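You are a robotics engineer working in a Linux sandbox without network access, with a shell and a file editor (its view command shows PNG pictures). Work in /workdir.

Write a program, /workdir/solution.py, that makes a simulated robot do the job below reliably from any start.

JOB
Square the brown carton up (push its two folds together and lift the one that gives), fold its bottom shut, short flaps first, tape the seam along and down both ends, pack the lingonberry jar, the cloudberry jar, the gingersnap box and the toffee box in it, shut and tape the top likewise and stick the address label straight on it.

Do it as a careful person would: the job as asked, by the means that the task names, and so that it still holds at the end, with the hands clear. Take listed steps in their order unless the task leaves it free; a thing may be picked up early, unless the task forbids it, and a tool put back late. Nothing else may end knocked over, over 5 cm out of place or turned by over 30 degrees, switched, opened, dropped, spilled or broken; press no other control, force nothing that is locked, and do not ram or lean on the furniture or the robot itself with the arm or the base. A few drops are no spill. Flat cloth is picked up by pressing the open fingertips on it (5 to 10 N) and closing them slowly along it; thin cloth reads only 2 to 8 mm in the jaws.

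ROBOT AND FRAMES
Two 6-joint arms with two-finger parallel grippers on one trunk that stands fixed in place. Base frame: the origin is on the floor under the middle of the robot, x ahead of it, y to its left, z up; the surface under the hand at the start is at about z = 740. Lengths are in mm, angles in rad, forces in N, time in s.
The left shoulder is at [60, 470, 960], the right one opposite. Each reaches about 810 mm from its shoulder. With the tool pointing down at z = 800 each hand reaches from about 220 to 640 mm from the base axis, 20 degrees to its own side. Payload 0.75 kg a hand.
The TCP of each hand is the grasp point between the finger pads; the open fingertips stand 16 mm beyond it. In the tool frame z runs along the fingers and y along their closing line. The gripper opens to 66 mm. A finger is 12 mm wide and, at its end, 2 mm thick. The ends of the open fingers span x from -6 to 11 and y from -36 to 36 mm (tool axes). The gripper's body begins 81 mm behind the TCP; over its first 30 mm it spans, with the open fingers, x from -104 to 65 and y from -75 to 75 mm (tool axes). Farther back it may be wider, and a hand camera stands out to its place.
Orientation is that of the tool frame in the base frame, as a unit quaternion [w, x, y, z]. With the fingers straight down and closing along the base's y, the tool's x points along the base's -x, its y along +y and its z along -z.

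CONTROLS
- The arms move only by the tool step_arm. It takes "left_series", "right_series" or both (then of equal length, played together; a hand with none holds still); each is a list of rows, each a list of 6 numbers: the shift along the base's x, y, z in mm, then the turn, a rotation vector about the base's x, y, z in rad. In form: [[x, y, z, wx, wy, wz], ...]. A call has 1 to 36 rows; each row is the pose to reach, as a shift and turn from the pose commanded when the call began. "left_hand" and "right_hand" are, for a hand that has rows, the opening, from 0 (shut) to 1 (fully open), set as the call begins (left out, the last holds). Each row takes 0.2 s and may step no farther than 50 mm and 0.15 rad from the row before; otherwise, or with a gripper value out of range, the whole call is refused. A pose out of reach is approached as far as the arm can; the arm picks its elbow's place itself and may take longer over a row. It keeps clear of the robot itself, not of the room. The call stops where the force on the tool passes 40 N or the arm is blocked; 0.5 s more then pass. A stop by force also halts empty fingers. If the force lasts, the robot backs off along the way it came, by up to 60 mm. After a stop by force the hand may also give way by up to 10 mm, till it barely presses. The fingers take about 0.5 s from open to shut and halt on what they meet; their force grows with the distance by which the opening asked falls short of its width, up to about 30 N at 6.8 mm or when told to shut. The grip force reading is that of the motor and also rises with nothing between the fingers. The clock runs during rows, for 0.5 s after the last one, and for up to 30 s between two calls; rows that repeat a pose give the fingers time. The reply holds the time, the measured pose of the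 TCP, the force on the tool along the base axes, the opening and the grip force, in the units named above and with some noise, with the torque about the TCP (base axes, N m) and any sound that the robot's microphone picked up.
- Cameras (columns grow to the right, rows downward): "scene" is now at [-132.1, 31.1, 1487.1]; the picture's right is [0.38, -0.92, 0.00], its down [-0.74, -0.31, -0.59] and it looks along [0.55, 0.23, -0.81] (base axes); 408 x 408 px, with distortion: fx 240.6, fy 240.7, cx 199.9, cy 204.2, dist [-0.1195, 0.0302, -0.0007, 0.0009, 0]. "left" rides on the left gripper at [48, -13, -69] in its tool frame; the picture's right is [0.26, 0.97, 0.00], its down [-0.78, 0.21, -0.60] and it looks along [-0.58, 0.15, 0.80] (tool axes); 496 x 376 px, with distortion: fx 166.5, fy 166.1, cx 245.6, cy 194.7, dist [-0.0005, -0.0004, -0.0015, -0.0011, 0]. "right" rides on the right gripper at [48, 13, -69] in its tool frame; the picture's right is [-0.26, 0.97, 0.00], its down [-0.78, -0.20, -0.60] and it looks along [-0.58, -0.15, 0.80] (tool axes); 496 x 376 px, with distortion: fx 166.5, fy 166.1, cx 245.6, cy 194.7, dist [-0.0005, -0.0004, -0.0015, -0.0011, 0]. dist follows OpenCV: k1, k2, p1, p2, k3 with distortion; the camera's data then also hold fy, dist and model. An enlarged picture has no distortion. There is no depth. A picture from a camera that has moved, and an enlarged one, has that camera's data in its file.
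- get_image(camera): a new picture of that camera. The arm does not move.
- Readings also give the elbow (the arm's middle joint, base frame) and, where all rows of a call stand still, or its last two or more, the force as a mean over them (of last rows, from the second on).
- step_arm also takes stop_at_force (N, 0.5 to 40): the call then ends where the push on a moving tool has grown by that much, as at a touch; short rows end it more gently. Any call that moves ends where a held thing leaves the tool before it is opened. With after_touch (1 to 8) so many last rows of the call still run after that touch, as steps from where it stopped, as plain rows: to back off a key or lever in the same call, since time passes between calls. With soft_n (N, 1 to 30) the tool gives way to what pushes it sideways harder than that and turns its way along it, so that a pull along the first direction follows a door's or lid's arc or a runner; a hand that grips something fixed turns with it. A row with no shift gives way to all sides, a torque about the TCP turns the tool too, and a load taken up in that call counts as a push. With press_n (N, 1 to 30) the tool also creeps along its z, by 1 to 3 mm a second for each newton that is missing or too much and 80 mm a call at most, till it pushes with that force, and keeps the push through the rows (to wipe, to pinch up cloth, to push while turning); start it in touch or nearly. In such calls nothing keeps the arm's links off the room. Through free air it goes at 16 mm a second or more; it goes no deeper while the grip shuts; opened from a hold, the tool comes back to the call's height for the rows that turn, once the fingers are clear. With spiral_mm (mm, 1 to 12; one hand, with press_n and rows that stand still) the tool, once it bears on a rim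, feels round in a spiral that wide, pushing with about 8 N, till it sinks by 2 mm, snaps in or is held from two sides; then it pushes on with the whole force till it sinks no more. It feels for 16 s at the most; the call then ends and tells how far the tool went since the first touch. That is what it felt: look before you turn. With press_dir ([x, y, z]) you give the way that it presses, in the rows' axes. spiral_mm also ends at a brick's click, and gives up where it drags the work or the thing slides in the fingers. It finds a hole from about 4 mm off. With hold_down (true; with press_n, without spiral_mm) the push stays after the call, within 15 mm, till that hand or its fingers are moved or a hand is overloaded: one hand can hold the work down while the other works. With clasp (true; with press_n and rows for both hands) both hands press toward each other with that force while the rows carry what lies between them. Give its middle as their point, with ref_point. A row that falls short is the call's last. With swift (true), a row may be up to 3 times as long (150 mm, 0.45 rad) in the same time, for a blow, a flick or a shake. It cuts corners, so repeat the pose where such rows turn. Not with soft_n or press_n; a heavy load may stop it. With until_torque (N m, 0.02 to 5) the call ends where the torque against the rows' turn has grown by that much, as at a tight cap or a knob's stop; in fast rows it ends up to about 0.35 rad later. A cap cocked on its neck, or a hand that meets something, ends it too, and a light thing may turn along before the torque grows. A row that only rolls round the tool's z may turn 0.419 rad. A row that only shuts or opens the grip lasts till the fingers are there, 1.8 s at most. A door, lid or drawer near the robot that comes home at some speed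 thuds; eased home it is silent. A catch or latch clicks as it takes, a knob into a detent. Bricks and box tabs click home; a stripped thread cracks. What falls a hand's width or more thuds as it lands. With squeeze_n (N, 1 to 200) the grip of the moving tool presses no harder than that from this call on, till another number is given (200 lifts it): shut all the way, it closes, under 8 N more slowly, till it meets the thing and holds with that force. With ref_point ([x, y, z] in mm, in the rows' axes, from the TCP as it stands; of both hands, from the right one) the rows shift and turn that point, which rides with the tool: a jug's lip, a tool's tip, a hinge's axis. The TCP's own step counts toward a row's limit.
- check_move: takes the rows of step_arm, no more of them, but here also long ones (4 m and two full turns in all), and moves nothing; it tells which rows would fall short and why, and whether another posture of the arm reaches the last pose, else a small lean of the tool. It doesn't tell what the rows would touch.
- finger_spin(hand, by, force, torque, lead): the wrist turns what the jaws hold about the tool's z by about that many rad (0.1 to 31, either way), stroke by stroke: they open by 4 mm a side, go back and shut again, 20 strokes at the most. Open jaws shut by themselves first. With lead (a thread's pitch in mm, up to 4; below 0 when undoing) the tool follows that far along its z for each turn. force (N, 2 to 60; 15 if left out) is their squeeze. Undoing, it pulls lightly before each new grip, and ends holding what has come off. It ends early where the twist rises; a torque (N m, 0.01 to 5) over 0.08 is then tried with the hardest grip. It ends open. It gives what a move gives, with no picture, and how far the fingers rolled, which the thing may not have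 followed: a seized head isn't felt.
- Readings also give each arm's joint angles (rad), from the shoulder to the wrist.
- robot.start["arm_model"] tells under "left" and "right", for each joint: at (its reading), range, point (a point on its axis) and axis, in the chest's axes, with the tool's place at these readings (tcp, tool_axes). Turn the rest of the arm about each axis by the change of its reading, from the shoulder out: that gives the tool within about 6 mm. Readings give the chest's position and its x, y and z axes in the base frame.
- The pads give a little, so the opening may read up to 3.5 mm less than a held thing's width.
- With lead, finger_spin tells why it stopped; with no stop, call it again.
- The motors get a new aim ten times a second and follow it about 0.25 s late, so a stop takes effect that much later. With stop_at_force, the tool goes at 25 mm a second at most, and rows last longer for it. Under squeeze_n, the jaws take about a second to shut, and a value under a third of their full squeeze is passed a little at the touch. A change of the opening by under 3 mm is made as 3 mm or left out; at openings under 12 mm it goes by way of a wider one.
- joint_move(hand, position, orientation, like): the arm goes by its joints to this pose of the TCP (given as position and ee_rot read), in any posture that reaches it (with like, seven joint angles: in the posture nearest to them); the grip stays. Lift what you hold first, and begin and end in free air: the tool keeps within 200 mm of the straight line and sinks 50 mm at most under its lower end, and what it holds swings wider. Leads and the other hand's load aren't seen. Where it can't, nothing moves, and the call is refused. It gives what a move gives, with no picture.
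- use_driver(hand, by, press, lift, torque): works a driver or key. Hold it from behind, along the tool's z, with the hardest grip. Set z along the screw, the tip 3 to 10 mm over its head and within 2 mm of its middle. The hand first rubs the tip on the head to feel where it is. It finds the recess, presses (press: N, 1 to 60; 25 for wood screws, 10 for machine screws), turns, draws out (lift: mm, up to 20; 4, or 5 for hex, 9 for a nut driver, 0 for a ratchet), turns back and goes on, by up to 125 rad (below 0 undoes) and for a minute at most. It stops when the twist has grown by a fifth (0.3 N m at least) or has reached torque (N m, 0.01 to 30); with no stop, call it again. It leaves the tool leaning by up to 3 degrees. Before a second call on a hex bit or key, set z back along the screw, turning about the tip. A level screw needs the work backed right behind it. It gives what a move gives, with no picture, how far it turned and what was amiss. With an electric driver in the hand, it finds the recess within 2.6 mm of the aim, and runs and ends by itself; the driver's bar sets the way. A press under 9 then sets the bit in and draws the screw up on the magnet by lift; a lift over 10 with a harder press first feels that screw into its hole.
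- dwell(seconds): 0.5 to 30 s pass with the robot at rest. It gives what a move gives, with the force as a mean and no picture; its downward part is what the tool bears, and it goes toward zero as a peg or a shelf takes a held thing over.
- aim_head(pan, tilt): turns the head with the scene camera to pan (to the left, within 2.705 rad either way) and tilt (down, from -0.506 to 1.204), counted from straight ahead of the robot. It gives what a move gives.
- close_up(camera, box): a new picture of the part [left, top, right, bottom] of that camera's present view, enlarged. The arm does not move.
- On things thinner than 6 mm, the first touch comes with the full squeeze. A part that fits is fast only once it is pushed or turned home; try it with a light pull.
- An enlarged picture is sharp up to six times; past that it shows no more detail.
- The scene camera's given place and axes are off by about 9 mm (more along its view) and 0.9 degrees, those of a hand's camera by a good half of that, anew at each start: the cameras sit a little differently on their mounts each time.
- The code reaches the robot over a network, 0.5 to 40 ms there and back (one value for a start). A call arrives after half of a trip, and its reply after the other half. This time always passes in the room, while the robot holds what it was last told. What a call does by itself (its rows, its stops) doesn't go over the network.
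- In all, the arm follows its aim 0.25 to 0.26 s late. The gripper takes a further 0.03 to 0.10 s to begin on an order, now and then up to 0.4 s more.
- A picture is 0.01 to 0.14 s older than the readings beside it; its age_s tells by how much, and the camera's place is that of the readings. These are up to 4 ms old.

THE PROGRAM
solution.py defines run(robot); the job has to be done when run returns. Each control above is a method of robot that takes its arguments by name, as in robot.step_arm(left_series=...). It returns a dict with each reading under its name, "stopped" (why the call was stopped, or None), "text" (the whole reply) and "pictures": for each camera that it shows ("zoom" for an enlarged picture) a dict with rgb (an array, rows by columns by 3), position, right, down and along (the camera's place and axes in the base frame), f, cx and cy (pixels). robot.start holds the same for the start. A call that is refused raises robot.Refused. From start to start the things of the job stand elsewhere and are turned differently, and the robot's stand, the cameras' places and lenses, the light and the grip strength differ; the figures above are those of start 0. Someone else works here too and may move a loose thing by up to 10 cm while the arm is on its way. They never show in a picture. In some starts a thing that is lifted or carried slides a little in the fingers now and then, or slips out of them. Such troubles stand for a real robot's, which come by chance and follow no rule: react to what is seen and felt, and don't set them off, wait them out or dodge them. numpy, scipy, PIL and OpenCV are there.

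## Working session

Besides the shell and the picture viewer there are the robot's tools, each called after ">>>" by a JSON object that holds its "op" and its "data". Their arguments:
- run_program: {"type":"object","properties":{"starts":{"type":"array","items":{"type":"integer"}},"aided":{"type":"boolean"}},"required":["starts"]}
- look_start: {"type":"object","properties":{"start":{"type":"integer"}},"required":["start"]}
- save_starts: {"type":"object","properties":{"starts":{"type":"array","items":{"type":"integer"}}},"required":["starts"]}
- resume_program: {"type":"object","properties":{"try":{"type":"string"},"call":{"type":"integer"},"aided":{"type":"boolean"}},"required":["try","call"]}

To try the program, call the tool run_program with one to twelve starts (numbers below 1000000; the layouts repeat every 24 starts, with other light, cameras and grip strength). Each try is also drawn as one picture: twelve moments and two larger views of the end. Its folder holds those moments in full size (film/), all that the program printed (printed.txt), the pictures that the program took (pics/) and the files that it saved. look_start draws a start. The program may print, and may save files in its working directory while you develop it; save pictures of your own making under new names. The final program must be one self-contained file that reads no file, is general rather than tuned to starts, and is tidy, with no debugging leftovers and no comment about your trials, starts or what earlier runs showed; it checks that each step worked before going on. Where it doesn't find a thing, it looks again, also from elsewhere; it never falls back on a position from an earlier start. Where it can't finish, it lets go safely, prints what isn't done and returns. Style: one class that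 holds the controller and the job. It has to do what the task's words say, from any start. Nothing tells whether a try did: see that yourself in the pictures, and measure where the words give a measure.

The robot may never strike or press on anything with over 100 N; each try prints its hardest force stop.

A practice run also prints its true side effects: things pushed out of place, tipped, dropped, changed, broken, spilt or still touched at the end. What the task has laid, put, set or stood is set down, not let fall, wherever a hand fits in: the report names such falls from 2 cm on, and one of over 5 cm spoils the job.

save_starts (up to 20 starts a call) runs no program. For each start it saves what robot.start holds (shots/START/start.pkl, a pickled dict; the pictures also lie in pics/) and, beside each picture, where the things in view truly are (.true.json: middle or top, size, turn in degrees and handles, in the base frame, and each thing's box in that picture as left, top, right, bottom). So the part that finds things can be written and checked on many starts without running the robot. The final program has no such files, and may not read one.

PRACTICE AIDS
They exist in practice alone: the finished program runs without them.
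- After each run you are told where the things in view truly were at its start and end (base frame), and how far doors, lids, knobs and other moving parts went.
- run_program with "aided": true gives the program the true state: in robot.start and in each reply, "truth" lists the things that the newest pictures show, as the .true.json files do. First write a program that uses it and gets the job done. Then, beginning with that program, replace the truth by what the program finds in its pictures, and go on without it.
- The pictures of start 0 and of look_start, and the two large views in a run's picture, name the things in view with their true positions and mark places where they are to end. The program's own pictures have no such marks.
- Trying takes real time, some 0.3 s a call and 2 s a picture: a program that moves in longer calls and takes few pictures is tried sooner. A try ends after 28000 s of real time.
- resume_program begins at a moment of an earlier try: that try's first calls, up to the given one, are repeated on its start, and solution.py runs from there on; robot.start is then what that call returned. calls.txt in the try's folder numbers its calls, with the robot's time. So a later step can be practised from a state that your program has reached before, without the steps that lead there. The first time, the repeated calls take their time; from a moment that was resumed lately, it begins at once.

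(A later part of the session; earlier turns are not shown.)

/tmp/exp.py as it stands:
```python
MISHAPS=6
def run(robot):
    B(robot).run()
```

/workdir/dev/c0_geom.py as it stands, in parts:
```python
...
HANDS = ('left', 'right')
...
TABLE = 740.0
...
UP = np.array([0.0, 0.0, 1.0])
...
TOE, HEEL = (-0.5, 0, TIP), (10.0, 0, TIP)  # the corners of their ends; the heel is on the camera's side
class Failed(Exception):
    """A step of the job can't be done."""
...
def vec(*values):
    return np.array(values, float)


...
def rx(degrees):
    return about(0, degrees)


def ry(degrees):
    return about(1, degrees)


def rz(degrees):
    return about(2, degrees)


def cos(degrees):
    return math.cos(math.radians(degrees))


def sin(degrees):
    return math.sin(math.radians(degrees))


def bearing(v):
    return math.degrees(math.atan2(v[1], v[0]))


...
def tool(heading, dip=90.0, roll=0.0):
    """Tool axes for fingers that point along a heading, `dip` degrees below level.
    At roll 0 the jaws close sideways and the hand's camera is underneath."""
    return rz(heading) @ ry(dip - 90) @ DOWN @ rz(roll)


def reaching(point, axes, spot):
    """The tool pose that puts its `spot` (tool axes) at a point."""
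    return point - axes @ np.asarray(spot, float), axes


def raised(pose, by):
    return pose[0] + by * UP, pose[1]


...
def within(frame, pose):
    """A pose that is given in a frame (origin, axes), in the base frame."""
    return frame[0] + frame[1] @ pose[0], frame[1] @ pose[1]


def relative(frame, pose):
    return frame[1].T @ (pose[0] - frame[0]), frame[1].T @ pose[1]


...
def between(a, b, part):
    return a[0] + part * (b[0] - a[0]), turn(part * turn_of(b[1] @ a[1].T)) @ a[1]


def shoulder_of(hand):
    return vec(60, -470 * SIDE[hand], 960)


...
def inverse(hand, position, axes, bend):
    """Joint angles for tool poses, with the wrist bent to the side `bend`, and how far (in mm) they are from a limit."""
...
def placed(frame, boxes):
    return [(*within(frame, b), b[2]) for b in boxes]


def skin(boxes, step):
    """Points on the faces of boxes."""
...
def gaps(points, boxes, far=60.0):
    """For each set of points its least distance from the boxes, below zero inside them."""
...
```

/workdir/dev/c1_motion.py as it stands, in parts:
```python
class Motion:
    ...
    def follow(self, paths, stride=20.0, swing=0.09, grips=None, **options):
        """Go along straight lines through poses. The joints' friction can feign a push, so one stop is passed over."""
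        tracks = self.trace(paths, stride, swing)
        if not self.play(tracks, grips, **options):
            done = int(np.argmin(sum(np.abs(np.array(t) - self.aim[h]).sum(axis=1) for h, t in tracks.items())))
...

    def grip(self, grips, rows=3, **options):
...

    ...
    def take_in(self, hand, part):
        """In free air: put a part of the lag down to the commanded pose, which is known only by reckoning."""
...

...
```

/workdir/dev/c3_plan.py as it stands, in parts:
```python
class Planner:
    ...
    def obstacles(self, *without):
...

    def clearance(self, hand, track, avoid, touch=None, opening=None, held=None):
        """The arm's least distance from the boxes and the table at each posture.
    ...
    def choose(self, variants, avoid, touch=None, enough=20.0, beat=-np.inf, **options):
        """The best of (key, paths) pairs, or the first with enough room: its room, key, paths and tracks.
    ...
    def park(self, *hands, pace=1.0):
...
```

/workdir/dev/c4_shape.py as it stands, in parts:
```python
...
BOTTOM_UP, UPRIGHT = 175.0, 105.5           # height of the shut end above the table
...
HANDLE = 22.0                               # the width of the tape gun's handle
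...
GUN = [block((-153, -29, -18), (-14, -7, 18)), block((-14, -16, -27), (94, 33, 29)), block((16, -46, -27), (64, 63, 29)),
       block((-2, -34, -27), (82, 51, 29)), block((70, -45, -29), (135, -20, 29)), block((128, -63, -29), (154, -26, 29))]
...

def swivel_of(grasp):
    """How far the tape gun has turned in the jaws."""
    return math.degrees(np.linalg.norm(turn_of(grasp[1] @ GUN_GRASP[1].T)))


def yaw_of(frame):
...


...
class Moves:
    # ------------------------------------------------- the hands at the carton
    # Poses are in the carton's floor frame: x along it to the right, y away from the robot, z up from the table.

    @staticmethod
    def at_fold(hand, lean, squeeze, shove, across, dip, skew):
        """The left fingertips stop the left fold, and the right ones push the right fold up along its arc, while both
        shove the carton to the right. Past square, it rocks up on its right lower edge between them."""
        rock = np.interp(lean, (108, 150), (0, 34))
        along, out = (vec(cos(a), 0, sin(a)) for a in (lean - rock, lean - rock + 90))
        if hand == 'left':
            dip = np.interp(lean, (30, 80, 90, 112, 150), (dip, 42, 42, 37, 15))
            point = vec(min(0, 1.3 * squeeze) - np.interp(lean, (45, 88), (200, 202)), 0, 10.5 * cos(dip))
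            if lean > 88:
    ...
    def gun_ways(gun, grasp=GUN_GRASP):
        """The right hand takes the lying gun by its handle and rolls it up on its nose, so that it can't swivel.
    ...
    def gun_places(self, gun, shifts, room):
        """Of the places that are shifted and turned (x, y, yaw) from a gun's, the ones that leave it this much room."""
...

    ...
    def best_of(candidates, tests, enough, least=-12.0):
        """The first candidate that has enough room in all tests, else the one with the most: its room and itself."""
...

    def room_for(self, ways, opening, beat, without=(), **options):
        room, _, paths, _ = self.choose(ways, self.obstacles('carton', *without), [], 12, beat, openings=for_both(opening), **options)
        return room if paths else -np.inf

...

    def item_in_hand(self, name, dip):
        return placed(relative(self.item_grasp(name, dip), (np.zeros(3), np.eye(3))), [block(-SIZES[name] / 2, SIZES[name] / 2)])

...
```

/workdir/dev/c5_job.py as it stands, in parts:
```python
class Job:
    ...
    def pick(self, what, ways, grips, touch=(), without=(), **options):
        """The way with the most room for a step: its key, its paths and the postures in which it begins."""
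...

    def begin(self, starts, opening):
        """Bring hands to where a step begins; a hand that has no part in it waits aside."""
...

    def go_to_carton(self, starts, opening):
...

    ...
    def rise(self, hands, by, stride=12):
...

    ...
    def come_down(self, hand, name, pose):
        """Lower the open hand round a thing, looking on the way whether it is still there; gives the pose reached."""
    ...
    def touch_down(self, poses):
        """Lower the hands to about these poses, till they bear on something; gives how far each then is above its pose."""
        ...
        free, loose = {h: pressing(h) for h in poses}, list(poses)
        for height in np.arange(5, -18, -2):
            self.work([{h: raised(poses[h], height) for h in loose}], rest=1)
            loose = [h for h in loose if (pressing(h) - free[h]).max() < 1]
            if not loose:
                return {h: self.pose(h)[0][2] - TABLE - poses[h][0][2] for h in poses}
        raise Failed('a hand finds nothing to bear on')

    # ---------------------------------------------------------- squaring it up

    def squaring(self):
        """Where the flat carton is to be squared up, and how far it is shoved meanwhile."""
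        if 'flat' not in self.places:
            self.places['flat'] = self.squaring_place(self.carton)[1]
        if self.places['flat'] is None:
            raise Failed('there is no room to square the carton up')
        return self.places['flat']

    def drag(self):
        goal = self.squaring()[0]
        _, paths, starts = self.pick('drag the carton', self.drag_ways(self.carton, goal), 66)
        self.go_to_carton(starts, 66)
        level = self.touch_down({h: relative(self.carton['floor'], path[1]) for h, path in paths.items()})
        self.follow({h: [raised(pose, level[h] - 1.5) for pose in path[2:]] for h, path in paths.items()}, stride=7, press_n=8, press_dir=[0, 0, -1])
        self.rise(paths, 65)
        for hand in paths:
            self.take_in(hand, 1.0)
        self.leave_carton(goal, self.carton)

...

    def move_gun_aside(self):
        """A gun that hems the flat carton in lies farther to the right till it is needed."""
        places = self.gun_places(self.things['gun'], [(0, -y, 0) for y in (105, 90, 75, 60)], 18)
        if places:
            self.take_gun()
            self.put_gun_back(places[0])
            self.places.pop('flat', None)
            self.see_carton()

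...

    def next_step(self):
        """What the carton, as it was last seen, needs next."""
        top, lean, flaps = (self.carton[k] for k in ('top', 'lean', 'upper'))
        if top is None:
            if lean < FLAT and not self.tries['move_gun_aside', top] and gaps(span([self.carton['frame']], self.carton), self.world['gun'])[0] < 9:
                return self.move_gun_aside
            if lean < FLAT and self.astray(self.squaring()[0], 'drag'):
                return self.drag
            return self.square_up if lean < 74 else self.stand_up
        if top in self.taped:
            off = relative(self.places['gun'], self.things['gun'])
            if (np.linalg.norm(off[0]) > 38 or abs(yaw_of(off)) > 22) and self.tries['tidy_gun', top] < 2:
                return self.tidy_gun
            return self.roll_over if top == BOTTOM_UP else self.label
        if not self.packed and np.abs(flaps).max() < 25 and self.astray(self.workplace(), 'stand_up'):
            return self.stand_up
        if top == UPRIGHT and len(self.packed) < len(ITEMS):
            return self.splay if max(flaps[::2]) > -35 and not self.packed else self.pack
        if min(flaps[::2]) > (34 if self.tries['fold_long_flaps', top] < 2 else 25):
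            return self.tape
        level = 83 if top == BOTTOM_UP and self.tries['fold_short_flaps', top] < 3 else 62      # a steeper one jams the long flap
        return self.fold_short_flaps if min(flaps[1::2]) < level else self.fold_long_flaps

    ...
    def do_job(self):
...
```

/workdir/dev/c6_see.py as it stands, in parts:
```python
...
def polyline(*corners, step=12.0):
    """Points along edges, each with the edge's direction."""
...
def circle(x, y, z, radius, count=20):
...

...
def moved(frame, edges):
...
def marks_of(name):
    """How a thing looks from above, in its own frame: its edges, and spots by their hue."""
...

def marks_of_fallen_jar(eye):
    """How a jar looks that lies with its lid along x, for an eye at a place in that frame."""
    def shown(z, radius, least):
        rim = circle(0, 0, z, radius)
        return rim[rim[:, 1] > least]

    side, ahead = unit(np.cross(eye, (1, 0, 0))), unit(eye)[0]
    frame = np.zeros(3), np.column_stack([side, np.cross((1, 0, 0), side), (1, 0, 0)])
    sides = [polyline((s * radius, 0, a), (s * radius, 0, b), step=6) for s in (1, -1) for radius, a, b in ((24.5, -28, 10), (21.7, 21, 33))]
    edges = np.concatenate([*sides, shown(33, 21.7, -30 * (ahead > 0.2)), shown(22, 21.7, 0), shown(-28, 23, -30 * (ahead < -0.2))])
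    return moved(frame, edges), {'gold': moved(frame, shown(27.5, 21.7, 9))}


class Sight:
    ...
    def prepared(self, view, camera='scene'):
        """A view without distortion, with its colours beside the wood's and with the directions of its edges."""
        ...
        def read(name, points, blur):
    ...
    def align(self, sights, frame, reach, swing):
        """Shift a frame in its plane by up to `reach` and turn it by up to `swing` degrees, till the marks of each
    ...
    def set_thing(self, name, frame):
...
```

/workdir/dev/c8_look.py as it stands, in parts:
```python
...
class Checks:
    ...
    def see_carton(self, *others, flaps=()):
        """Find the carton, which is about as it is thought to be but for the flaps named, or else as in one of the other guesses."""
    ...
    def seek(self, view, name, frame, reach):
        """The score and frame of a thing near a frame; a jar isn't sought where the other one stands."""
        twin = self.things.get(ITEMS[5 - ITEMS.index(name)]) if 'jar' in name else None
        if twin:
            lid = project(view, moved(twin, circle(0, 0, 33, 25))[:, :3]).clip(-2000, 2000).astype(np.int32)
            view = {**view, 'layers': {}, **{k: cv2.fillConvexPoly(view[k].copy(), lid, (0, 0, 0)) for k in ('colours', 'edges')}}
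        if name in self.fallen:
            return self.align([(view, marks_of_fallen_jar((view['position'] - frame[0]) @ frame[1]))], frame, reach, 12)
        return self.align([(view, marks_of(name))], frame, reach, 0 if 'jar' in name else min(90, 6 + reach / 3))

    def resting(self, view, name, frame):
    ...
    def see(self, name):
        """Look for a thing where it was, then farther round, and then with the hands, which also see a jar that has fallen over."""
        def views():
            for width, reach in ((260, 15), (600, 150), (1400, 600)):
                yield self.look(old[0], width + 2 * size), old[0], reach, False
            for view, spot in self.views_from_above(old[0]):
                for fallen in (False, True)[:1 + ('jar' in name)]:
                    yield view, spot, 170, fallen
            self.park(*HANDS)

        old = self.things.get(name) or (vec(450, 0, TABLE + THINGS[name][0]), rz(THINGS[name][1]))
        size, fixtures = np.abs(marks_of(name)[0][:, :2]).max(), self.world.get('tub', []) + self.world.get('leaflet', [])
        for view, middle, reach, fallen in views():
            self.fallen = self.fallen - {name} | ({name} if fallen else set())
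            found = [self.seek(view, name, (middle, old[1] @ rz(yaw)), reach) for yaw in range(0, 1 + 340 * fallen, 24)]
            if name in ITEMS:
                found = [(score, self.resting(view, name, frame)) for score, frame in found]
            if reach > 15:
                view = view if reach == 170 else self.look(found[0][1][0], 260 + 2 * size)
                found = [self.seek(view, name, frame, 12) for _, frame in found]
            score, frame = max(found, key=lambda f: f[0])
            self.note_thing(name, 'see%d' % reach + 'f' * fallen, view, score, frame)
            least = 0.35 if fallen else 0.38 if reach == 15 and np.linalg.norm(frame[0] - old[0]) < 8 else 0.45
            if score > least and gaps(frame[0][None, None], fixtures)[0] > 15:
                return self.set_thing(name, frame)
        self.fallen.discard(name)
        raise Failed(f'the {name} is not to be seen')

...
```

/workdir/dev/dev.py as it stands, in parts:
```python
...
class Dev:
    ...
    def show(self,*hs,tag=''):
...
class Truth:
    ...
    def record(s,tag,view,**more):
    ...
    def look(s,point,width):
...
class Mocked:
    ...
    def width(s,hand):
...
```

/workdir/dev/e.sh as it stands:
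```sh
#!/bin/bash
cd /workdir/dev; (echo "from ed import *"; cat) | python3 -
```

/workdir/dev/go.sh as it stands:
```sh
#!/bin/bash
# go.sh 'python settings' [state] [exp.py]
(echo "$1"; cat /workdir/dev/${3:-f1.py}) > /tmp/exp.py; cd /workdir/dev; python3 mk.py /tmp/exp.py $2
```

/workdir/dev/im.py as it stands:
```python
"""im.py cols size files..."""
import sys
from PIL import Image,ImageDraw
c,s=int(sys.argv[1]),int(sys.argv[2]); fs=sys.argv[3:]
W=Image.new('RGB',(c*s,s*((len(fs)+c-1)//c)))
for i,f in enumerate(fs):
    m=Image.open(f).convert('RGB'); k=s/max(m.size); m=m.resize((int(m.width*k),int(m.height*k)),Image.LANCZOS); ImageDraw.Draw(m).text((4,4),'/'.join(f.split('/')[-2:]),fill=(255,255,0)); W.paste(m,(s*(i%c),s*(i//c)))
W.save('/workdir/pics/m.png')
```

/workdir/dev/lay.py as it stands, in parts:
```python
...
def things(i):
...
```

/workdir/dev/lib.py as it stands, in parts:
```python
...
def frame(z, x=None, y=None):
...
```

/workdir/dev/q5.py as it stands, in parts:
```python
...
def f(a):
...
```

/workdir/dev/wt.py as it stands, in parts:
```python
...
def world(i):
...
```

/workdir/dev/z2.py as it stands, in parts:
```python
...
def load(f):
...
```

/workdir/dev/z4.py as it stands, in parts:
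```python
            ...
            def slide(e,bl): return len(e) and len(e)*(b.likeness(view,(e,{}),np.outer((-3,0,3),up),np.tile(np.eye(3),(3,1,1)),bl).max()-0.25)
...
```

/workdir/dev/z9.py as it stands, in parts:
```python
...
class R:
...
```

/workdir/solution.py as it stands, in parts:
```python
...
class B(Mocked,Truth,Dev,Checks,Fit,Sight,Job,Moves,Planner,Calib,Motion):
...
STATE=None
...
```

View /workdir/pics/m.png

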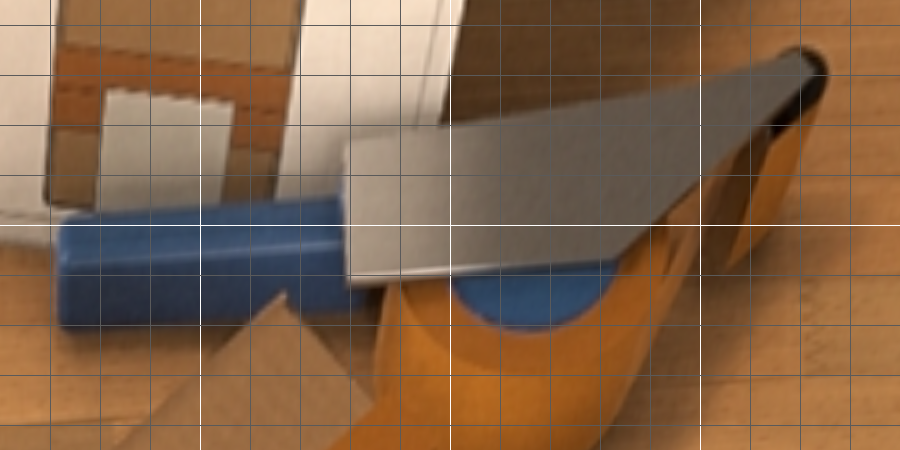

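```bash
cd /workdir/dev && grep -n -B1 -A9 'def marks_of_fallen_jar' c6_see.py | cut -c1-190; ./e.sh <<'EOF'
sub('c6_see.py','''def marks_of_fallen_jar(''','''def marks_of_flipped_gun():
    """The gun with its steel side up, which hides half of the roll, and with its handle's end on the table."""
    edges = np.r_[polyline((-35, -36, -29), (152, -60, -29), (74, 18, -29), (-35, 20, -29), (-35, -36, -29), step=18), circle(40, 8.5, -26, 35)[2:9],
                  circle(40, 8.5, -25, 54)[1:10], polyline((-150, -29, -15), (-40, -29, -15)), polyline((-150, -7, -15), (-40, -7, -15))]
    spots = {'tape': circle(40, 8.5, -25, 45)[2:9], 'blue': np.r_[circle(40, 8.5, -26, 26)[4:7], polyline((-150, -18, -18), (-40, -18, -18), step=15)]}
    return moved((np.zeros(3), ry(4)), edges), {hue: moved((np.zeros(3), ry(4)), points) for hue, points in spots.items()}


def marks_of_fallen_jar(''')
sub('c8_look.py','''        return self.align([(view, marks_of(name))], frame, reach, 0 if 'jar' in name else min(90, 6 + reach / 3))
''','''        marks = marks_of_flipped_gun() if is_flipped(frame) else marks_of(name)
        return self.align([(view, marks)], frame, reach, 0 if 'jar' in name else min(90, 6 + reach / 3))
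''')
sub('c8_look.py','''            found = [self.seek(view, name, (middle, old[1] @ rz(yaw)), reach) for yaw in range(0, 1 + 340 * fallen, 24)]
''','''            turns = [rz(yaw) for yaw in range(0, 1 + 340 * fallen, 24)] + [rz(180), rx(180), ry(180)] * (name == 'gun' and reach > 150)
            found = sorted((self.seek(view, name, (middle, old[1] @ turned), reach) for turned in turns), key=lambda f: -f[0])
''')
sub('c4_shape.py','''def swivel_of(grasp):''','''def is_flipped(frame):
    return frame[1][2, 2] < -0.5


def swivel_of(grasp):''')
sub('c4_shape.py','''    @staticmethod
    def item_grasp(''','''    def hanging_ways(self, gun):
        """The right hand lifts the gun by its handle's end, round which it swivels till it hangs, and lays it down the right way up.
        Its nose trails on the table both times, so that it can't dig in."""
        def arc(frame, stretch, dips, roll=0):
            end, heading = vec(*(frame[0] + frame[1] @ vec(-133, -18, 0))[:2], TABLE), bearing(frame[1][:, 1]) - 90
            stations = [(287 * (1 - cos(a)) + 29 * sin(a), 287 * sin(a) + 23 * cos(a)) for a in (0, 12, 26, 42, 58, 72)] + [(290, 312)]
            return [(end + stretch * way * frame[1][:, 0] + height * UP, rz(heading) @ rx(roll * (height < 50)) @ tool(0, dip))
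                    for (way, height), dip in zip(stations, np.linspace(*dips, 7))]

        home, others = self.places['gun'], self.obstacles('gun')
        for place in [home] + self.gun_places(home, [(x, y, yaw) for yaw in (0, -20, 20) for x, y in ((40, 0), (40, 60), (40, -60))], 8):
            down = arc(place, 1.12, (92, 62))[::-1]
            for dip, roll in itertools.product((90, 72, 55, 105), (0, 14, -14)):
                up, level = arc(gun, 0.7, (dip, 92), roll), arc(place, 1.12, (92, 92))[-1]
                noses = np.linspace(up[-1][0], down[0][0] + 40 * place[1][:, 0], 12)[:, None] - np.outer((280, 200, 120), UP)
                if gaps(noses, others).min() > 45:
                    yield place, {'right': [raised(up[0], 70), *up, between(up[-1], level, 0.5), level, *down, raised(down[-1], 70)]}

    @staticmethod
    def gun_sliding_ways(gun, place):
        """The open fingertips on the gun's roll."""
        hub = gun[0] + gun[1] @ vec(40, 0, 0) + 28 * UP
        for hand, dip, skew in itertools.product(HANDS[::-1], (62, 48), (0, 30, -30)):
            pose = reaching(hub, tool(bearing(hub - shoulder_of(hand)) + skew, dip), HEEL)
            yield None, {hand: [raised(pose, 70)] + [within(between(gun, place, part), relative(gun, pose)) for part in (0, 0.5, 1)]}

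    @staticmethod
    def item_grasp(''')
sub('c4_shape.py','''    def item_in_hand(self''','''    def hanging_room(self, gun, beat):
        return self.room_for(self.hanging_ways(gun), 45, beat, ('gun',), bends={'right': 1})

    def sliding_place(self, gun):
        """Where a dropped gun can be slid to, so that the hand gets at its handle's end."""
        def gap(place, part):
            return gaps(skin(placed(between(gun, place, part), GUN), 25)[None], self.obstacles('gun'))[0]

        shifts = sorted(itertools.product(range(-240, 241, 40), range(-320, 241, 40), (0, 25, -25, 50, -50)), key=lambda s: math.hypot(*s[:2], 2 * s[2]))
        return self.best_of(self.gun_places(gun, shifts, 15), [
            lambda p, b: min(gap(p, part) for part in (0.25, 0.5, 0.75)) - min(gap(p, 0), 5) + 10,
            lambda p, b: self.hanging_room(p, b),
            lambda p, b: self.room_for(self.gun_sliding_ways(gun, p), 40, b, ('gun',))], 6)[1]

    def item_in_hand(self''')
sub('c5_job.py','''    def move_gun_aside(self):''','''    def slide_gun(self):
        place = self.sliding_place(self.things['gun'])
        if place is None:
            raise Failed('there is no room to slide the tape gun to')
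        _, paths, starts = self.pick('slide the tape gun', self.gun_sliding_ways(self.things['gun'], place), 40, without=('gun',))
        self.begin(starts, 40)
        self.slide(paths)
        self.set_thing('gun', place)

    def rehang_gun(self):
        place, paths, starts = self.pick('lift the tape gun', self.hanging_ways(self.things['gun']), 45, without=('gun',), bends={'right': 1}, enough=6)
        path = paths['right']
        self.begin(starts, 45)
        self.come_down('right', 'gun', path[1])
        self.grip({'right': 0}, 5)
        if abs(self.width('right') - HANDLE) > 8:
            raise Failed('the hand has not got the tape gun by its handle')
        self.follow({'right': path[2:-1]}, stride=10, swing=0.06)
        self.grip({'right': 45}, 4)
        self.follow({'right': path[-1:]}, stride=12)
        self.set_thing('gun', place)

    def fetch_gun(self):
        """A gun that was dropped is hung up and laid down in its place, or first slid to where that can be done."""
        self.see('gun')
        if self.hanging_room(self.things['gun'], -2) > -2:
            self.rehang_gun()
        else:
            self.slide_gun()
        self.park(*HANDS)
        self.see('gun')
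        self.see_carton()

    def move_gun_aside(self):''')
sub('c5_job.py','''        self.go_to_carton(starts, 66)
        level = self.touch_down({h: relative(self.carton['floor'], path[1]) for h, path in paths.items()})
        self.follow({h: [raised(pose, level[h] - 1.5) for pose in path[2:]] for h, path in paths.items()}, stride=7, press_n=8, press_dir=[0, 0, -1])
        self.rise(paths, 65)
        for hand in paths:
            self.take_in(hand, 1.0)
''','''        self.go_to_carton(starts, 66)
        self.slide(paths)
''')
sub('c5_job.py','''    # ---------------------------------------------------------- squaring it up
''','''    def slide(self, paths):
        """Press the fingertips on a thing, and slide it over the table."""
        level = self.touch_down({h: relative(self.carton['floor'], path[1]) for h, path in paths.items()})
        self.follow({h: [raised(pose, level[h] - 1.5) for pose in path[2:]] for h, path in paths.items()}, stride=7, press_n=8, press_dir=[0, 0, -1])
        self.rise(paths, 65)
        for hand in paths:
            self.take_in(hand, 1.0)

    # ---------------------------------------------------------- squaring it up
''')
sub('c5_job.py','''            off = relative(self.places['gun'], self.things['gun'])
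            if (np.linalg.norm(off[0]) > 38 or abs(yaw_of(off)) > 22) and self.tries['tidy_gun', top] < 2:
                return self.tidy_gun
            return self.roll_over if top == BOTTOM_UP else self.label
''','''            return self.gun_step(self.tidy_gun) or (self.roll_over if top == BOTTOM_UP else self.label)
''')
sub('c5_job.py','''            return self.tape
''','''            return self.gun_step(None) or self.tape
''')
sub('c5_job.py','''    def next_step(self):''','''    def gun_step(self, usual):
        """What the gun needs if it isn't in its place: the usual step where the hand can take it as it lies, or else to be fetched."""
        gun = self.things['gun']
        off = relative(self.places.get('gun', gun), gun)
        if np.linalg.norm(off[0]) < 38 and abs(yaw_of(off)) < 22 and not is_flipped(gun):
            return None
        step = self.fetch_gun if is_flipped(gun) or self.room_for(self.gun_ways(gun), 45, -6, ('gun',), bends={'right': 1}) < -6 else usual
        return step if step and self.tries[step.__name__, self.carton['top']] < 4 else None

    def next_step(self):''')
EOF
grep -n 'tidy_gun\|move_gun_aside\|fetch_gun\|for name in (' dev.py mock.py | cut -c1-220; ./go.sh 'MISHAPS=6'; ls ../runs/129_start206/at* ../runs/117_start165/at* | tr '\n' ' '
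cat > z27.py <<'EOF'
"""offline: finding and fetching a flipped gun: z27.py RUN STATE VIEW TRUTHVIEW"""
import sys,glob,pickle,re,time
exec(open('z9.py').read().split("def replay")[0])
np.set_printoptions(precision=1,suppress=True,linewidth=200)
D='/workdir/runs/'+sys.argv[1]+'/'
b=B(R()); b.__dict__.update(pickle.load(open(D+'at%s.pkl'%sys.argv[2],'rb')))
t=pickle.load(open(D+'d%s_thing.pkl'%sys.argv[4],'rb'))['truth']['blue tape gun']; print(t['centre'],t['yaw'])
old=b.things['gun']; print('home',b.places['gun'][0],yaw_of(b.places['gun']))
for n,reach in zip(sys.argv[3].split(','),(600,12)):
    v=b.prepared(pickle.load(open(D+'d%s_thing.pkl'%n,'rb'))['view']); t0=time.time()
    if reach>12: F=sorted((b.seek(v,'gun',(old[0],old[1]@r),reach) for r in (np.eye(3),rz(180),rx(180),ry(180))),key=lambda f:-f[0])
    else: F=[b.seek(v,'gun',f,12) for _,f in F]
    print([('%.2f'%s,f[0],round(yaw_of(f)),is_flipped(f)) for s,f in F],time.time()-t0)
gun=max(F,key=lambda f:f[0])[1]; b.set_thing('gun',gun)
t0=time.time(); print('hang',b.hanging_room(gun,-60),time.time()-t0)
t0=time.time(); p=b.sliding_place(gun); print('slide',p and (p[0],yaw_of(p)),time.time()-t0)
im=np.full((700,1100,3),255,np.uint8)
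def px(p): return np.c_[300-p[:,1],750-p[:,0]].astype(np.int32)
def draw(boxes,c):
    for m,a,h in boxes:
        P=np.array([m+a@(h*s) for s in itertools.product((1,-1),repeat=3)]); cv2.polylines(im,[cv2.convexHull(px(P))],True,c,1)
for k,v in b.world.items(): draw(v,(0,0,0) if k!='gun' else (255,0,0))
draw(b.BODY,(128,128,128)); draw(placed(b.places['gun'],GUN),(0,0,255))
if p:
    draw(placed(p,GUN),(0,160,0)); r,place,paths,_=b.choose(b.hanging_ways(p),b.obstacles('carton','gun'),[],6,openings={'right':45},bends={'right':1}); print(r,place[0],yaw_of(place))
    cv2.polylines(im,[px(np.array([q[0] for q in paths['right']]))],False,(200,0,200),2)
cv2.imwrite('/workdir/pics/m.png',im)
EOF
```

```text
81-
82:def marks_of_fallen_jar(eye):
83-    """How a jar looks that lies with its lid along x, for an eye at a place in that frame."""
84-    def shown(z, radius, least):
85-        rim = circle(0, 0, z, radius)
86-        return rim[rim[:, 1] > least]
87-
88-    side, ahead = unit(np.cross(eye, (1, 0, 0))), unit(eye)[0]
89-    frame = np.zeros(3), np.column_stack([side, np.cross((1, 0, 0), side), (1, 0, 0)])
90-    sides = [polyline((s * radius, 0, a), (s * radius, 0, b), step=6) for s in (1, -1) for radius, a, b in ((24.5, -28, 10), (21.7, 21, 33))]
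91-    edges = np.concatenate([*sides, shown(33, 21.7, -30 * (ahead > 0.2)), shown(22, 21.7, 0), shown(-28, 23, -30 * (ahead < -0.2))])
../runs/117_start165/at042.pkl ../runs/117_start165/at056.pkl ../runs/117_start165/at095.pkl ../runs/117_start165/at104.pkl ../runs/117_start165/at118.pkl ../runs/117_start165/at130.pkl ../runs/117_start165/at140.pkl ../runs/117_start165/at155.pkl ../runs/117_start165/at243.pkl ../runs/117_start165/at351.pkl ../runs/117_start165/at380.pkl ../runs/117_start165/at389.pkl ../runs/117_start165/at403.pkl ../runs/117_start165/at411.pkl ../runs/117_start165/at428.pkl ../runs/117_start165/at448.pkl ../runs/117_start165/at493.pkl ../runs/117_start165/at510.pkl ../runs/117_start165/at528.pkl ../runs/117_start165/at545.pkl ../runs/117_start165/at565.pkl ../runs/117_start165/at582.pkl ../runs/117_start165/at602.pkl ../runs/117_start165/at612.pkl ../runs/117_start165/at626.pkl ../runs/117_start165/at678.pkl ../runs/117_start165/at730.pkl ../runs/129_start206/at042.pkl ../runs/129_start206/at056.pkl ../runs/129_start206/at096.pkl ../runs/129_start206/at107.pkl ../runs/129_start206/at119.pkl ../runs/129_start206/at129.pkl ../runs/129_start206/at144.pkl ../runs/129_start206/at275.pkl ../runs/129_start206/at304.pkl ../runs/129_start206/at316.pkl ../runs/129_start206/at328.pkl ../runs/129_start206/at336.pkl ../runs/129_start206/at355.pkl ../runs/129_start206/at374.pkl ../runs/129_start206/at391.pkl ../runs/129_start206/at411.pkl ../runs/129_start206/at429.pkl ../runs/129_start206/at450.pkl ../runs/129_start206/at466.pkl ../runs/129_start206/at520.pkl ../runs/129_start206/at541.pkl ../runs/129_start206/at551.pkl ../runs/129_start206/at565.pkl ../runs/129_start206/at642.pkl ../runs/129_start206/at719.pkl ../runs/129_start206/at796.pkl ../runs/129_start206/at873.pkl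 
```

```bash
cd /workdir/dev && sed -n '125,175p' dev.py | cut -c1-240; python3 z27.py 129_start206 275 238,238 240; cp ../pics/m.png ../pics/a.png; python3 z27.py 117_start165 351 326,324 328; python3 im.py 2 640 ../pics/a.png ../pics/m.png
```

```text
        choose=s.choose; got=[]
        def spy(*a,**k): got.append(choose(*a,**k)); return got[-1]
        s.choose=spy
        try: return super().pick(what,ways,grips,touch,without,**options)
        finally:
            del s.choose
            if got and got[-1][0]<9: print('   pick',what,'%.0f'%got[-1][0],str(got[-1][1])[:70] if "gun back" not in what else "")
    def next_step(s):
        t=time.process_time(); f=super().next_step(); s.dump('at%03d'%s.n)
        print('== %d %s %.0fs cpu %.0f'%(s.n,f.__name__,s.reading['time_s'],time.process_time()),*(['plan %.0f'%(time.process_time()-t)] if time.process_time()-t>5 else []))
        if (f.__name__,s.carton['top'])==UNTIL or f.__name__==UNTIL: raise KeyError('until')
        return f
    def let_everything_go(s):
        if not s.mock(): s.record('mishap',s.look(s.carton['frame'][0],600))
        s.mishaps=getattr(s,'mishaps',0)+1
        if s.mishaps>MISHAPS: raise KeyError('mishaps')
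        return super().let_everything_go()
    def get_ready(s):
        if STATE: return
        if s.mock():
            s.overview=s.picture('scene'); s.true_world(layout_of(s)); s.set_carton(s.true_carton()); return
        super().get_ready()
        if s.truth: s.set_gauge()
class Mocked:
    def __getattribute__(s,name):
        if name in MOCKED and type(object.__getattribute__(s,'robot')).__name__=='Mock': return lambda *a,**k:MOCKED[name]
        return object.__getattribute__(s,name)
    def width(s,hand):
        return HANDLE if s.mock() and hand=='right' and s.opening[hand] in(0,HANDLE) else super().width(hand)
MOCKED=dict(see_label_slip=(0,0),see_carton=None,confirm_carton=None,has_opened=True,see=None,confirm=np.zeros(3),see_grasp=None,is_taped=True,is_packed=True,feeder_is_bare=True,look_by=None,find_label=True,has_item=True,take_stock=None)
UNTIL=None; MISHAPS=2; SWIVEL=False; CLASP=False
LAYC= {0: [434.0, 280.0], 1: [506.0, 215.0], 2: [508.0, 156.0], 3: [518.0, 107.0], 4: [507.0, 249.0], 5: [534.0, 130.0], 6: [517.0, 141.0], 7: [467.0, 62.0], 8: [518.0, 76.0], 9: [484.0, 130.0], 10: [458.0, 92.0], 11: [427.0, 140.0], 12: [4
def layout_of(b): return min(LAYC,key=lambda i:np.hypot(*(vec(*LAYC[i])-b.truth['address label']['centre'][:2])))
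def quiet(f):
    def run(robot):
        import contextlib,traceback,sys
        if type(robot).__name__=='Mock': return f(robot)
        out=sys.stdout
        with open('log.txt','w',buffering=1) as o, contextlib.redirect_stdout(o):
            try: f(robot); print('END')
            except Exception as e:
                tb=traceback.extract_tb(e.__traceback__); print('EXC',repr(e),[(t.name,t.lineno) for t in tb][-5:])
        pickle.dump(TRACE,open('trace.pkl','wb'))
        print(''.join(open('log.txt').readlines()[-1:]))
    return run
[618.5, -254.2, 767.0] -93.8
home [ 394.8 -420.9  769. ] -0.16399999999999998
[('0.80', array([ 614.3, -248.1,  769. ]), -94, np.True_), ('0.80', array([ 614.3, -248.2,  769. ]), -94, np.True_), ('0.44', array([ 611.8, -245.3,  769. ]), -107, np.False_), ('0.32', array([ 537.4, -244.9,  769. ]), -52, np.False_)] 1.420264720916748
[('0.80', array([ 614.5, -248. ,  769. ]), -94, np.True_), ('0.80', array([ 614.5, -248. ,  769. ]), -94, np.True_), ('0.44', array([ 611.8, -245.2,  769. ]), -107, np.False_), ('0.32', array([ 537.3, -244.8,  769. ]), -52, np.False_)] 0.06507110595703125
hang -inf 0.10297083854675293
slide None 28.238544702529907
[600.1, -206.1, 767.0] -76.2
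home [ 480.8 -532.   769. ] 6.059
[('0.51', array([ 596.1, -200.6,  769. ]), -76, np.True_), ('0.50', array([ 595.4, -199.1,  769. ]), -78, np.True_), ('0.27', array([ 563.7, -219.8,  769. ]), -44, np.False_), ('0.26', array([ 594.1, -201.3,  769. ]), -90, np.False_)] 1.2338714599609375
[('0.68', array([ 596.7, -200.4,  769. ]), -77, np.True_), ('0.68', array([ 596.7, -200.5,  769. ]), -77, np.True_), ('0.30', array([ 564.5, -219.9,  769. ]), -44, np.False_), ('0.33', array([ 593.1, -201.1,  769. ]), -90, np.False_)] 0.06418991088867188
hang -inf 0.07104253768920898
slide None 18.781381368637085
```

```bash
cd /workdir/dev && cat >> z27.py <<'EOF'
if len(sys.argv)>5:
  for pl in [(vec(450,-420,769),rz(-90)@rx(180)),(vec(520,-330,769),rz(-70)@rx(180)),(b.places['gun'][0],rx(180))]:
    W=list(b.hanging_ways(pl)); print(len(W),b.hanging_room(pl,-80),b.room_for(b.gun_sliding_ways(gun,pl),40,-80,('gun',)))
    if W:
        for p in W[0][1]['right']:
            q,room=inverse('right',*p,1); print('  ',p[0],np.degrees(q).round(),round(room),round(b.clearance('right',[q],b.obstacles('gun','carton'),[],45)[0])) if pl[0][0]==450 else 0
EOF
python3 z27.py 129_start206 275 238,238 240 v | tail -24
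```

```text
[('0.80', array([ 614.5, -248. ,  769. ]), -94, np.True_), ('0.80', array([ 614.5, -248. ,  769. ]), -94, np.True_), ('0.44', array([ 611.8, -245.2,  769. ]), -107, np.False_), ('0.32', array([ 537.3, -244.8,  769. ]), -52, np.False_)] 0.05896949768066406
hang -inf 0.09389758110046387
slide None 25.832051515579224
84 -16.948138010031585 24.54441807374226
   [ 468. -287.  833.] [ 24.  28.  95.   0.  57. -66.] 56 60
   [ 468. -287.  763.] [ 24.  36.  96.   0.  47. -66.] 58 57
   [ 468.  -295.6  822.2] [ 23.  29.  96.  -0.  55. -67.] 57 60
   [ 468.  -316.2  886.5] [ 21.  22.  94.  -1.  65. -69.] 55 60
   [ 468.  -352.2  949.1] [ 17.  15.  91.  -1.  74. -73.] 50 60
   [ 468.  -398.7  995.6] [ 11.  12.  87.  -1.  81. -79.] 46 60
   [ 468.  -445.1 1020.1] [  4.  10.  85.  -2.  85. -86.] 43 60
   [ 468. -490. 1052.] [ -2.   9.  79.  -2.  91. -92.] 36 60
   [ 527.3 -464.7 1052. ] [  1.  24.  59.  -1.  99. -44.] 15 60
   [ 586.5 -439.5 1052. ] [  3.  49.  13.   0. 120.   4.] -17 60
   [ 586.5 -439.5 1052. ] [ 4. 15. 77. -2. 61.  5.] 33 60
   [ 514.7 -439.3 1020.1] [ 5.  4. 95. -2. 57.  6.] 57 60
   [ 440.4 -439.   995.6] [  6.  -6. 111.  -2.  57.   7.] 80 60
   [ 366.  -438.8  949.1] [  7. -13. 127.  -2.  53.   8.] 108 60
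   [ 308.5 -438.7  886.5] [  8. -14. 141.  -2.  45.   9.] 87 60
   [ 275.5 -438.6  822.2] [  9.  -6. 149.  -1.  33.  10.] 66 59
   [ 261.7 -438.5  763. ] [  9.  10. 151.   1.  22.   8.] 42 21
   [ 261.7 -438.5  833. ] [  9.  -7. 148.   0.  41.   8.] 69 52
84 -16.948138010031585 30.584682859277084
84 -47.77222134797694 30.584682859277084
```

View /workdir/pics/m.png

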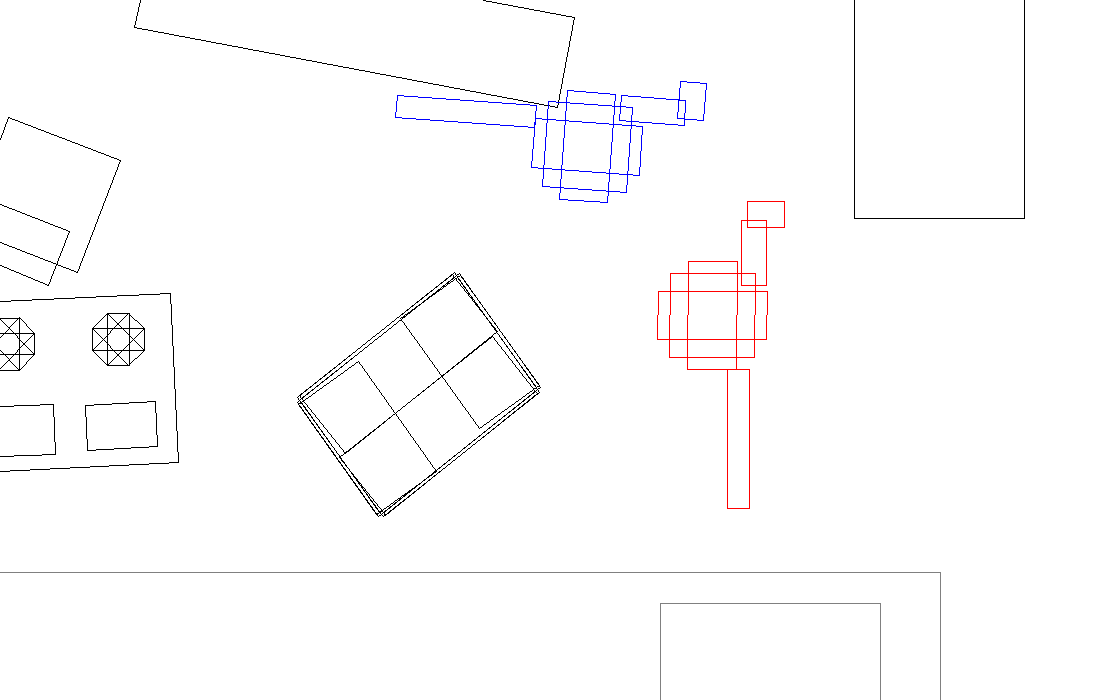

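```bash
cd /workdir/dev && ./e.sh <<'EOF'
sub('c4_shape.py','''            down = arc(place, 1.12, (92, 62))[::-1]
            for dip, roll in itertools.product((90, 72, 55, 105), (0, 14, -14)):
                up, level = arc(gun, 0.7, (dip, 92), roll), arc(place, 1.12, (92, 92))[-1]
''','''            down = arc(place, 1.12, (92, 50))[::-1]
            for dips, roll in itertools.product(((90, 80), (72, 80), (55, 80), (105, 105)), (0, 14, -14)):
                up = arc(gun, 0.7, dips, roll)
''')
sub('c4_shape.py',"*up, between(up[-1], level, 0.5), level, *down,","*up, *down,")
EOF
./go.sh 'MISHAPS=6'; python3 z27.py 129_start206 275 238,238 240 v | tail -26 | grep -v '^   '; cp ../pics/m.png ../pics/a.png; python3 z27.py 117_start165 351 326,324 328 | tail -3; python3 im.py 2 640 ../pics/a.png ../pics/m.png
```

```text
[618.5, -254.2, 767.0] -93.8
home [ 394.8 -420.9  769. ] -0.16399999999999998
[('0.80', array([ 614.3, -248.1,  769. ]), -94, np.True_), ('0.80', array([ 614.3, -248.2,  769. ]), -94, np.True_), ('0.44', array([ 611.8, -245.3,  769. ]), -107, np.False_), ('0.32', array([ 537.4, -244.9,  769. ]), -52, np.False_)] 1.2112836837768555
[('0.80', array([ 614.5, -248. ,  769. ]), -94, np.True_), ('0.80', array([ 614.5, -248. ,  769. ]), -94, np.True_), ('0.44', array([ 611.8, -245.2,  769. ]), -107, np.False_), ('0.32', array([ 537.3, -244.8,  769. ]), -52, np.False_)] 0.059198856353759766
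hang -53.20880700449311 0.07409787178039551
slide (array([ 534.5, -248. ,  769. ]), -94.096) 0.874936580657959
6.222258759698389 [ 394.8 -420.9  769. ] -0.16399999999999998
84 21.188190883067932 24.54441807374226
84 6.502820471869382 30.584682859277084
84 1.1952808676820887 30.584682859277084
hang -inf 0.0491178035736084
slide (array([ 516.7, -240.5,  769. ]), -101.708) 1.1531484127044678
6.9000839680484205 [ 480.8 -532.   769. ] 6.059
```

View /workdir/pics/m.png

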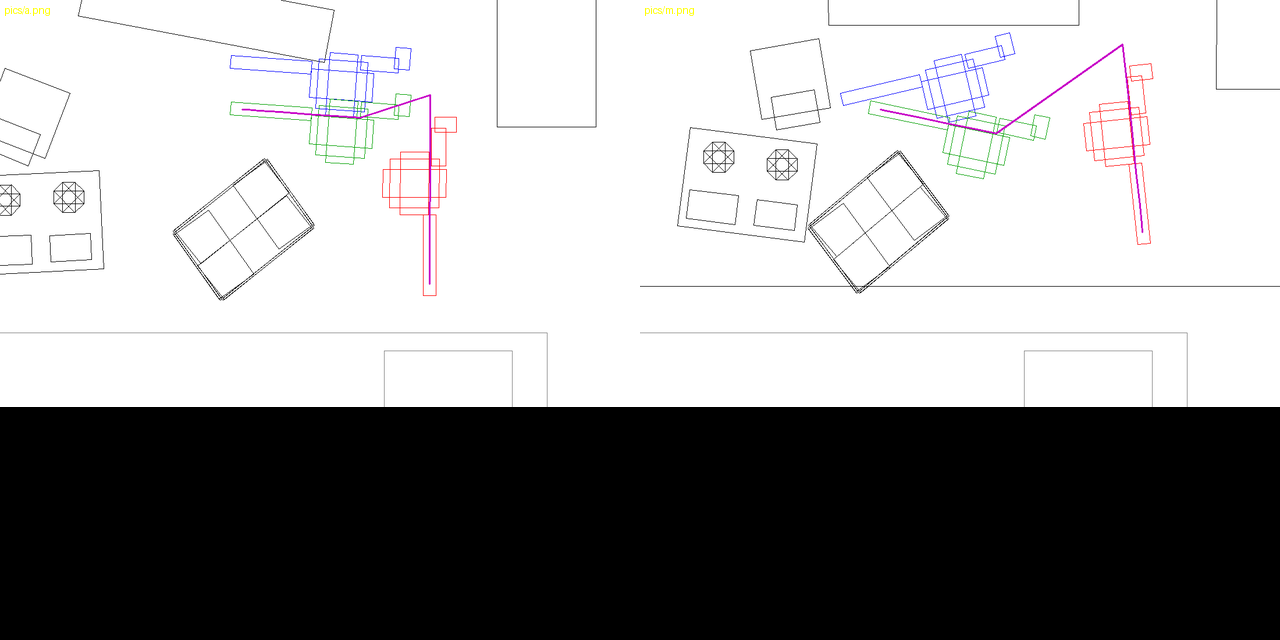

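```bash
cd /workdir/dev && ./e.sh <<'EOF'
sub('c4_shape.py','''    def room_for(self, ways, opening, beat, without=(), **options):
        room, _, paths, _ = self.choose(ways, self.obstacles('carton', *without), [], 12,''','''    def room_for(self, ways, opening, beat, without=(), touch=(), **options):
        room, _, paths, _ = self.choose(ways, self.obstacles('carton', *without), list(touch), 12,''')
sub('c4_shape.py',"45, beat, ('gun',), bends={'right': 1})","45, beat, ('gun',), self.world['carton'], bends={'right': 1})")
sub('c4_shape.py',"40, b, ('gun',))], 6)[1]","40, b, ('gun',), self.world['carton'])], 11)[1]")
sub('c5_job.py',"place), 40, without=('gun',))","place), 40, self.world['carton'], ('gun',))")
sub('c5_job.py',"""        place, paths, starts = self.pick('lift the tape gun', self.hanging_ways(self.things['gun']), 45, without=('gun',), bends={'right': 1}, enough=6)
""","""        ways = self.hanging_ways(self.things['gun'])
        place, paths, starts = self.pick('lift the tape gun', ways, 45, self.world['carton'], ('gun',), bends={'right': 1}, enough=10)
""")
sub('c5_job.py',"""        step = self.fetch_gun if is_flipped(gun) or self.room_for(self.gun_ways(gun), 45, -6, ('gun',), bends={'right': 1}) < -6 else usual
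""","""        stranded = is_flipped(gun) or self.room_for(self.gun_ways(gun), 45, -6, ('gun',), self.world['carton'], bends={'right': 1}) < -6
        step = self.fetch_gun if stranded else usual
""")
EOF
cat f1.py; cat > e43.py <<'EOF'
def run(robot):
    b=B(robot)
    b.fallen=getattr(b,'fallen',set())
    f=b.follow
    def follow(paths,**k):
        if len(paths.get('right',()))>10:
            P=paths['right']
            for part in (P[:3],P[3:6],P[6:7],P[7:9],P[9:11],P[11:]):
                f({'right':part},**k); b.show('right'); b.record('hang',b.look(b.pose('right')[0]-120*UP,600))
        else: f(paths,**k)
    b.follow=follow
    b.see('gun'); b.do_job()
EOF
./go.sh "MISHAPS=3; UNTIL='roll_over'" ../runs/129_start206/at275.pkl e43.py; sed -n '268,276p' ../runs/129_start206/calls.txt; grep -c REFUSED ../runs/129_start206/log.txt; sed -n '1,26p' dev.py | cut -c1-200
```

```text
def run(robot):
    B(robot).run()
268 454.7 s step_arm
269 456.0 s joint_move
270 459.5 s step_arm
271 463.6 s step_arm
272 463.7 s close_up
273 464.6 s step_arm
274 465.9 s step_arm
275 467.2 s step_arm
276 468.9 s step_arm
8
import pickle, time, json, os
np.set_printoptions(precision=1, suppress=True, linewidth=170)
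TRACE=[]
class Dev:
    n=0
    def call(self,name,**k):
        self.n+=1
        try: r=super().call(name,**k)
        except self.robot.Refused as e: print('REFUSED',name,str(e)[:200]); raise
        if not hasattr(self,'truth'): self.truth={}
        self.take_truth(r)
        if 'left_position' in r: TRACE.append(dict(n=self.n,name=name,t=r['time_s'],stop=r['stopped'],heard=self.heard(),floor=(self.carton or {}).get('floor'),**{h:dict(q=self.joints(h),aim=self.aim[
        if r.get('stopped'): print('STOP',self.n,r['stopped'][:90])
        for l in r['text'].split('\n'):
            if not l.startswith(('time_s','left_','right_','chest','head pan','left joints','right joints','picture','truth','taken','stops so far','stopped in')) and 'heard: rip' not in l and 'times;
        return r
    def take_truth(self,r):
        if r.get('truth'):
            self.fresh=set()
            for t in r['truth']:
                if getattr(self,'gauge',None):
                    a,d=self.gauge; t=dict(t); f=lambda p:[round(float(v),1) for v in rz(a)@vec(*p)+d]
                    if 'centre' in t: t['centre']=f(t['centre'])
                    if 'yaw' in t: t['yaw']=round(t['yaw']+a,1)
                    if t.get('handles'): t['handles']=[f(h) for h in t['handles']]
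                k=t['name'].replace('brown carton ','').replace('brown ',''); self.truth[k]=t; self.fresh.add(k)
```

```bash
cd /workdir; grep -n '== 275' runs/129_start206/log.txt; sed -n '1,/== 275/p' runs/129_start206/log.txt | grep -c REFUSED; grep -n '== 351' runs/117_start165/log.txt; sed -n '1,/== 351/p' runs/117_start165/log.txt | grep -c REFUSED; sed -n '347,352p' runs/117_start165/calls.txt
```

```text
57:== 275 roll_over 451s cpu 29
8
63:== 351 roll_over 673s cpu 72
0
347 665.9 s close_up
348 665.9 s close_up
349 669.5 s step_arm
350 669.5 s get_image
351 673.1 s step_arm
352 677.5 s step_arm
```

>>> {"op": "resume_program", "data": {"try": "129_start206", "call": 267, "aided": true}}

```text
start 206: the program ran to its end; ended at 504 s after 47 calls; force stops 2, the hardest at 40 N; side effects: none; picture: runs/130_start206/film.png
truly, at the start (base frame, mm): brown carton middle [413.0, -78.0, 742.0], turned -80.0 degrees; lingonberry jar middle [403.0, 296.0, 781.0], turned -87.0 degrees; brown carton inside top [369.0, -85.0, 813.0], turned -80.0 degrees; cloudberry jar middle [409.0, 186.0, 781.0], turned -87.0 degrees; gingersnap box middle [317.0, 292.0, 768.0], turned -87.0 degrees; toffee box middle [322.0, 182.0, 765.0], turned -87.0 degrees; address label middle [529.0, 271.0, 815.0], turned -111.0 degrees; brown carton left bottom flap middle [327.0, -62.0, 748.0], turned to 0.0 degrees (shut 90.0, open 0.0); brown carton left wall middle [408.0, -48.0, 748.0], turned to 2.0 degrees (shut 90.0, open 0.0); brown carton front bottom flap middle [328.0, -92.0, 742.0], turned to 0.0 degrees (shut 90.0, open 0.0); brown carton left top flap middle [490.0, -35.0, 748.0], turned to 0.0 degrees (shut 90.0, open 0.0); brown carton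 front top flap middle [499.0, -64.0, 742.0], turned to 0.0 degrees (shut 90.0, open 0.0); brown carton back bottom flap middle [352.0, -230.0, 751.0], turned to 0.0 degrees (shut 90.0, open 0.0); brown carton back wall middle [437.0, -216.0, 751.0], turned to 178.0 degrees (shut 90.0, open 0.0); preserve board middle [364.0, 239.0, 744.0], turned -87.0 degrees; brown carton back top flap middle [522.0, -202.0, 751.0], turned to 0.0 degrees (shut 90.0, open 0.0)
truly, at the end (base frame, mm): brown carton middle [309.0, -157.0, 861.0], turned -47.0 degrees; lingonberry jar middle [403.0, 296.0, 781.0], turned -87.0 degrees; brown carton inside top [361.0, -108.0, 906.0], turned -47.0 degrees; cloudberry jar middle [409.0, 186.0, 781.0], turned -87.0 degrees; gingersnap box middle [317.0, 292.0, 768.0], turned -87.0 degrees; toffee box middle [322.0, 182.0, 765.0], turned -87.0 degrees; address label middle [529.0, 271.0, 815.0], turned -111.0 degrees; blue tape gun middle [410.0, -423.0, 769.0], turned -1.0 degrees; brown carton right bottom flap middle [410.0, -158.0, 908.0], turned to 90.9 degrees (shut 90.0, open 0.0); brown carton right wall middle [433.0, -185.0, 861.0], turned to 87.3 degrees (shut 90.0, open 0.0); brown carton front bottom flap middle [335.0, -133.0, 912.0], turned to 90.3 degrees (shut 90.0, open 0.0)
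truly, parts that move: brown carton left bottom flap turns from 90 (shut) to 0 (open) degrees: 0 at the start, 0 to 158.5 on the way, 92.8 at the end; brown carton left wall turns from 90 (shut) to 0 (open) degrees: 2 at the start, 2 to 135 on the way, 87.3 at the end; brown carton front bottom flap turns from 90 (shut) to 0 (open) degrees: 0 at the start, -1.6 to 90.5 on the way, 90.3 at the end; brown carton left top flap turns from 90 (shut) to 0 (open) degrees: 0 at the start, 0 to 0 on the way, 0 at the end; brown carton front top flap turns from 90 (shut) to 0 (open) degrees: 0 at the start, -0.2 to 2.6 on the way, 1.1 at the end; brown carton back bottom flap turns from 90 (shut) to 0 (open) degrees: 0 at the start, -1.5 to 90.6 on the way, 90.4 at the end; brown carton back wall turns from 90 (shut) to 0 (open) degrees: 178 at the start, 45 to 178 on the way, 92.7 at the end; brown carton back top flap turns from 90 (shut) to 0 (open) degrees: 0 at the start, 0 to 3.7 on the way, 0.5 at the end
EXC KeyError('until') [('run', 3054), ('run', 3082), ('do_job', 2256), ('next_step', 3025)]
```

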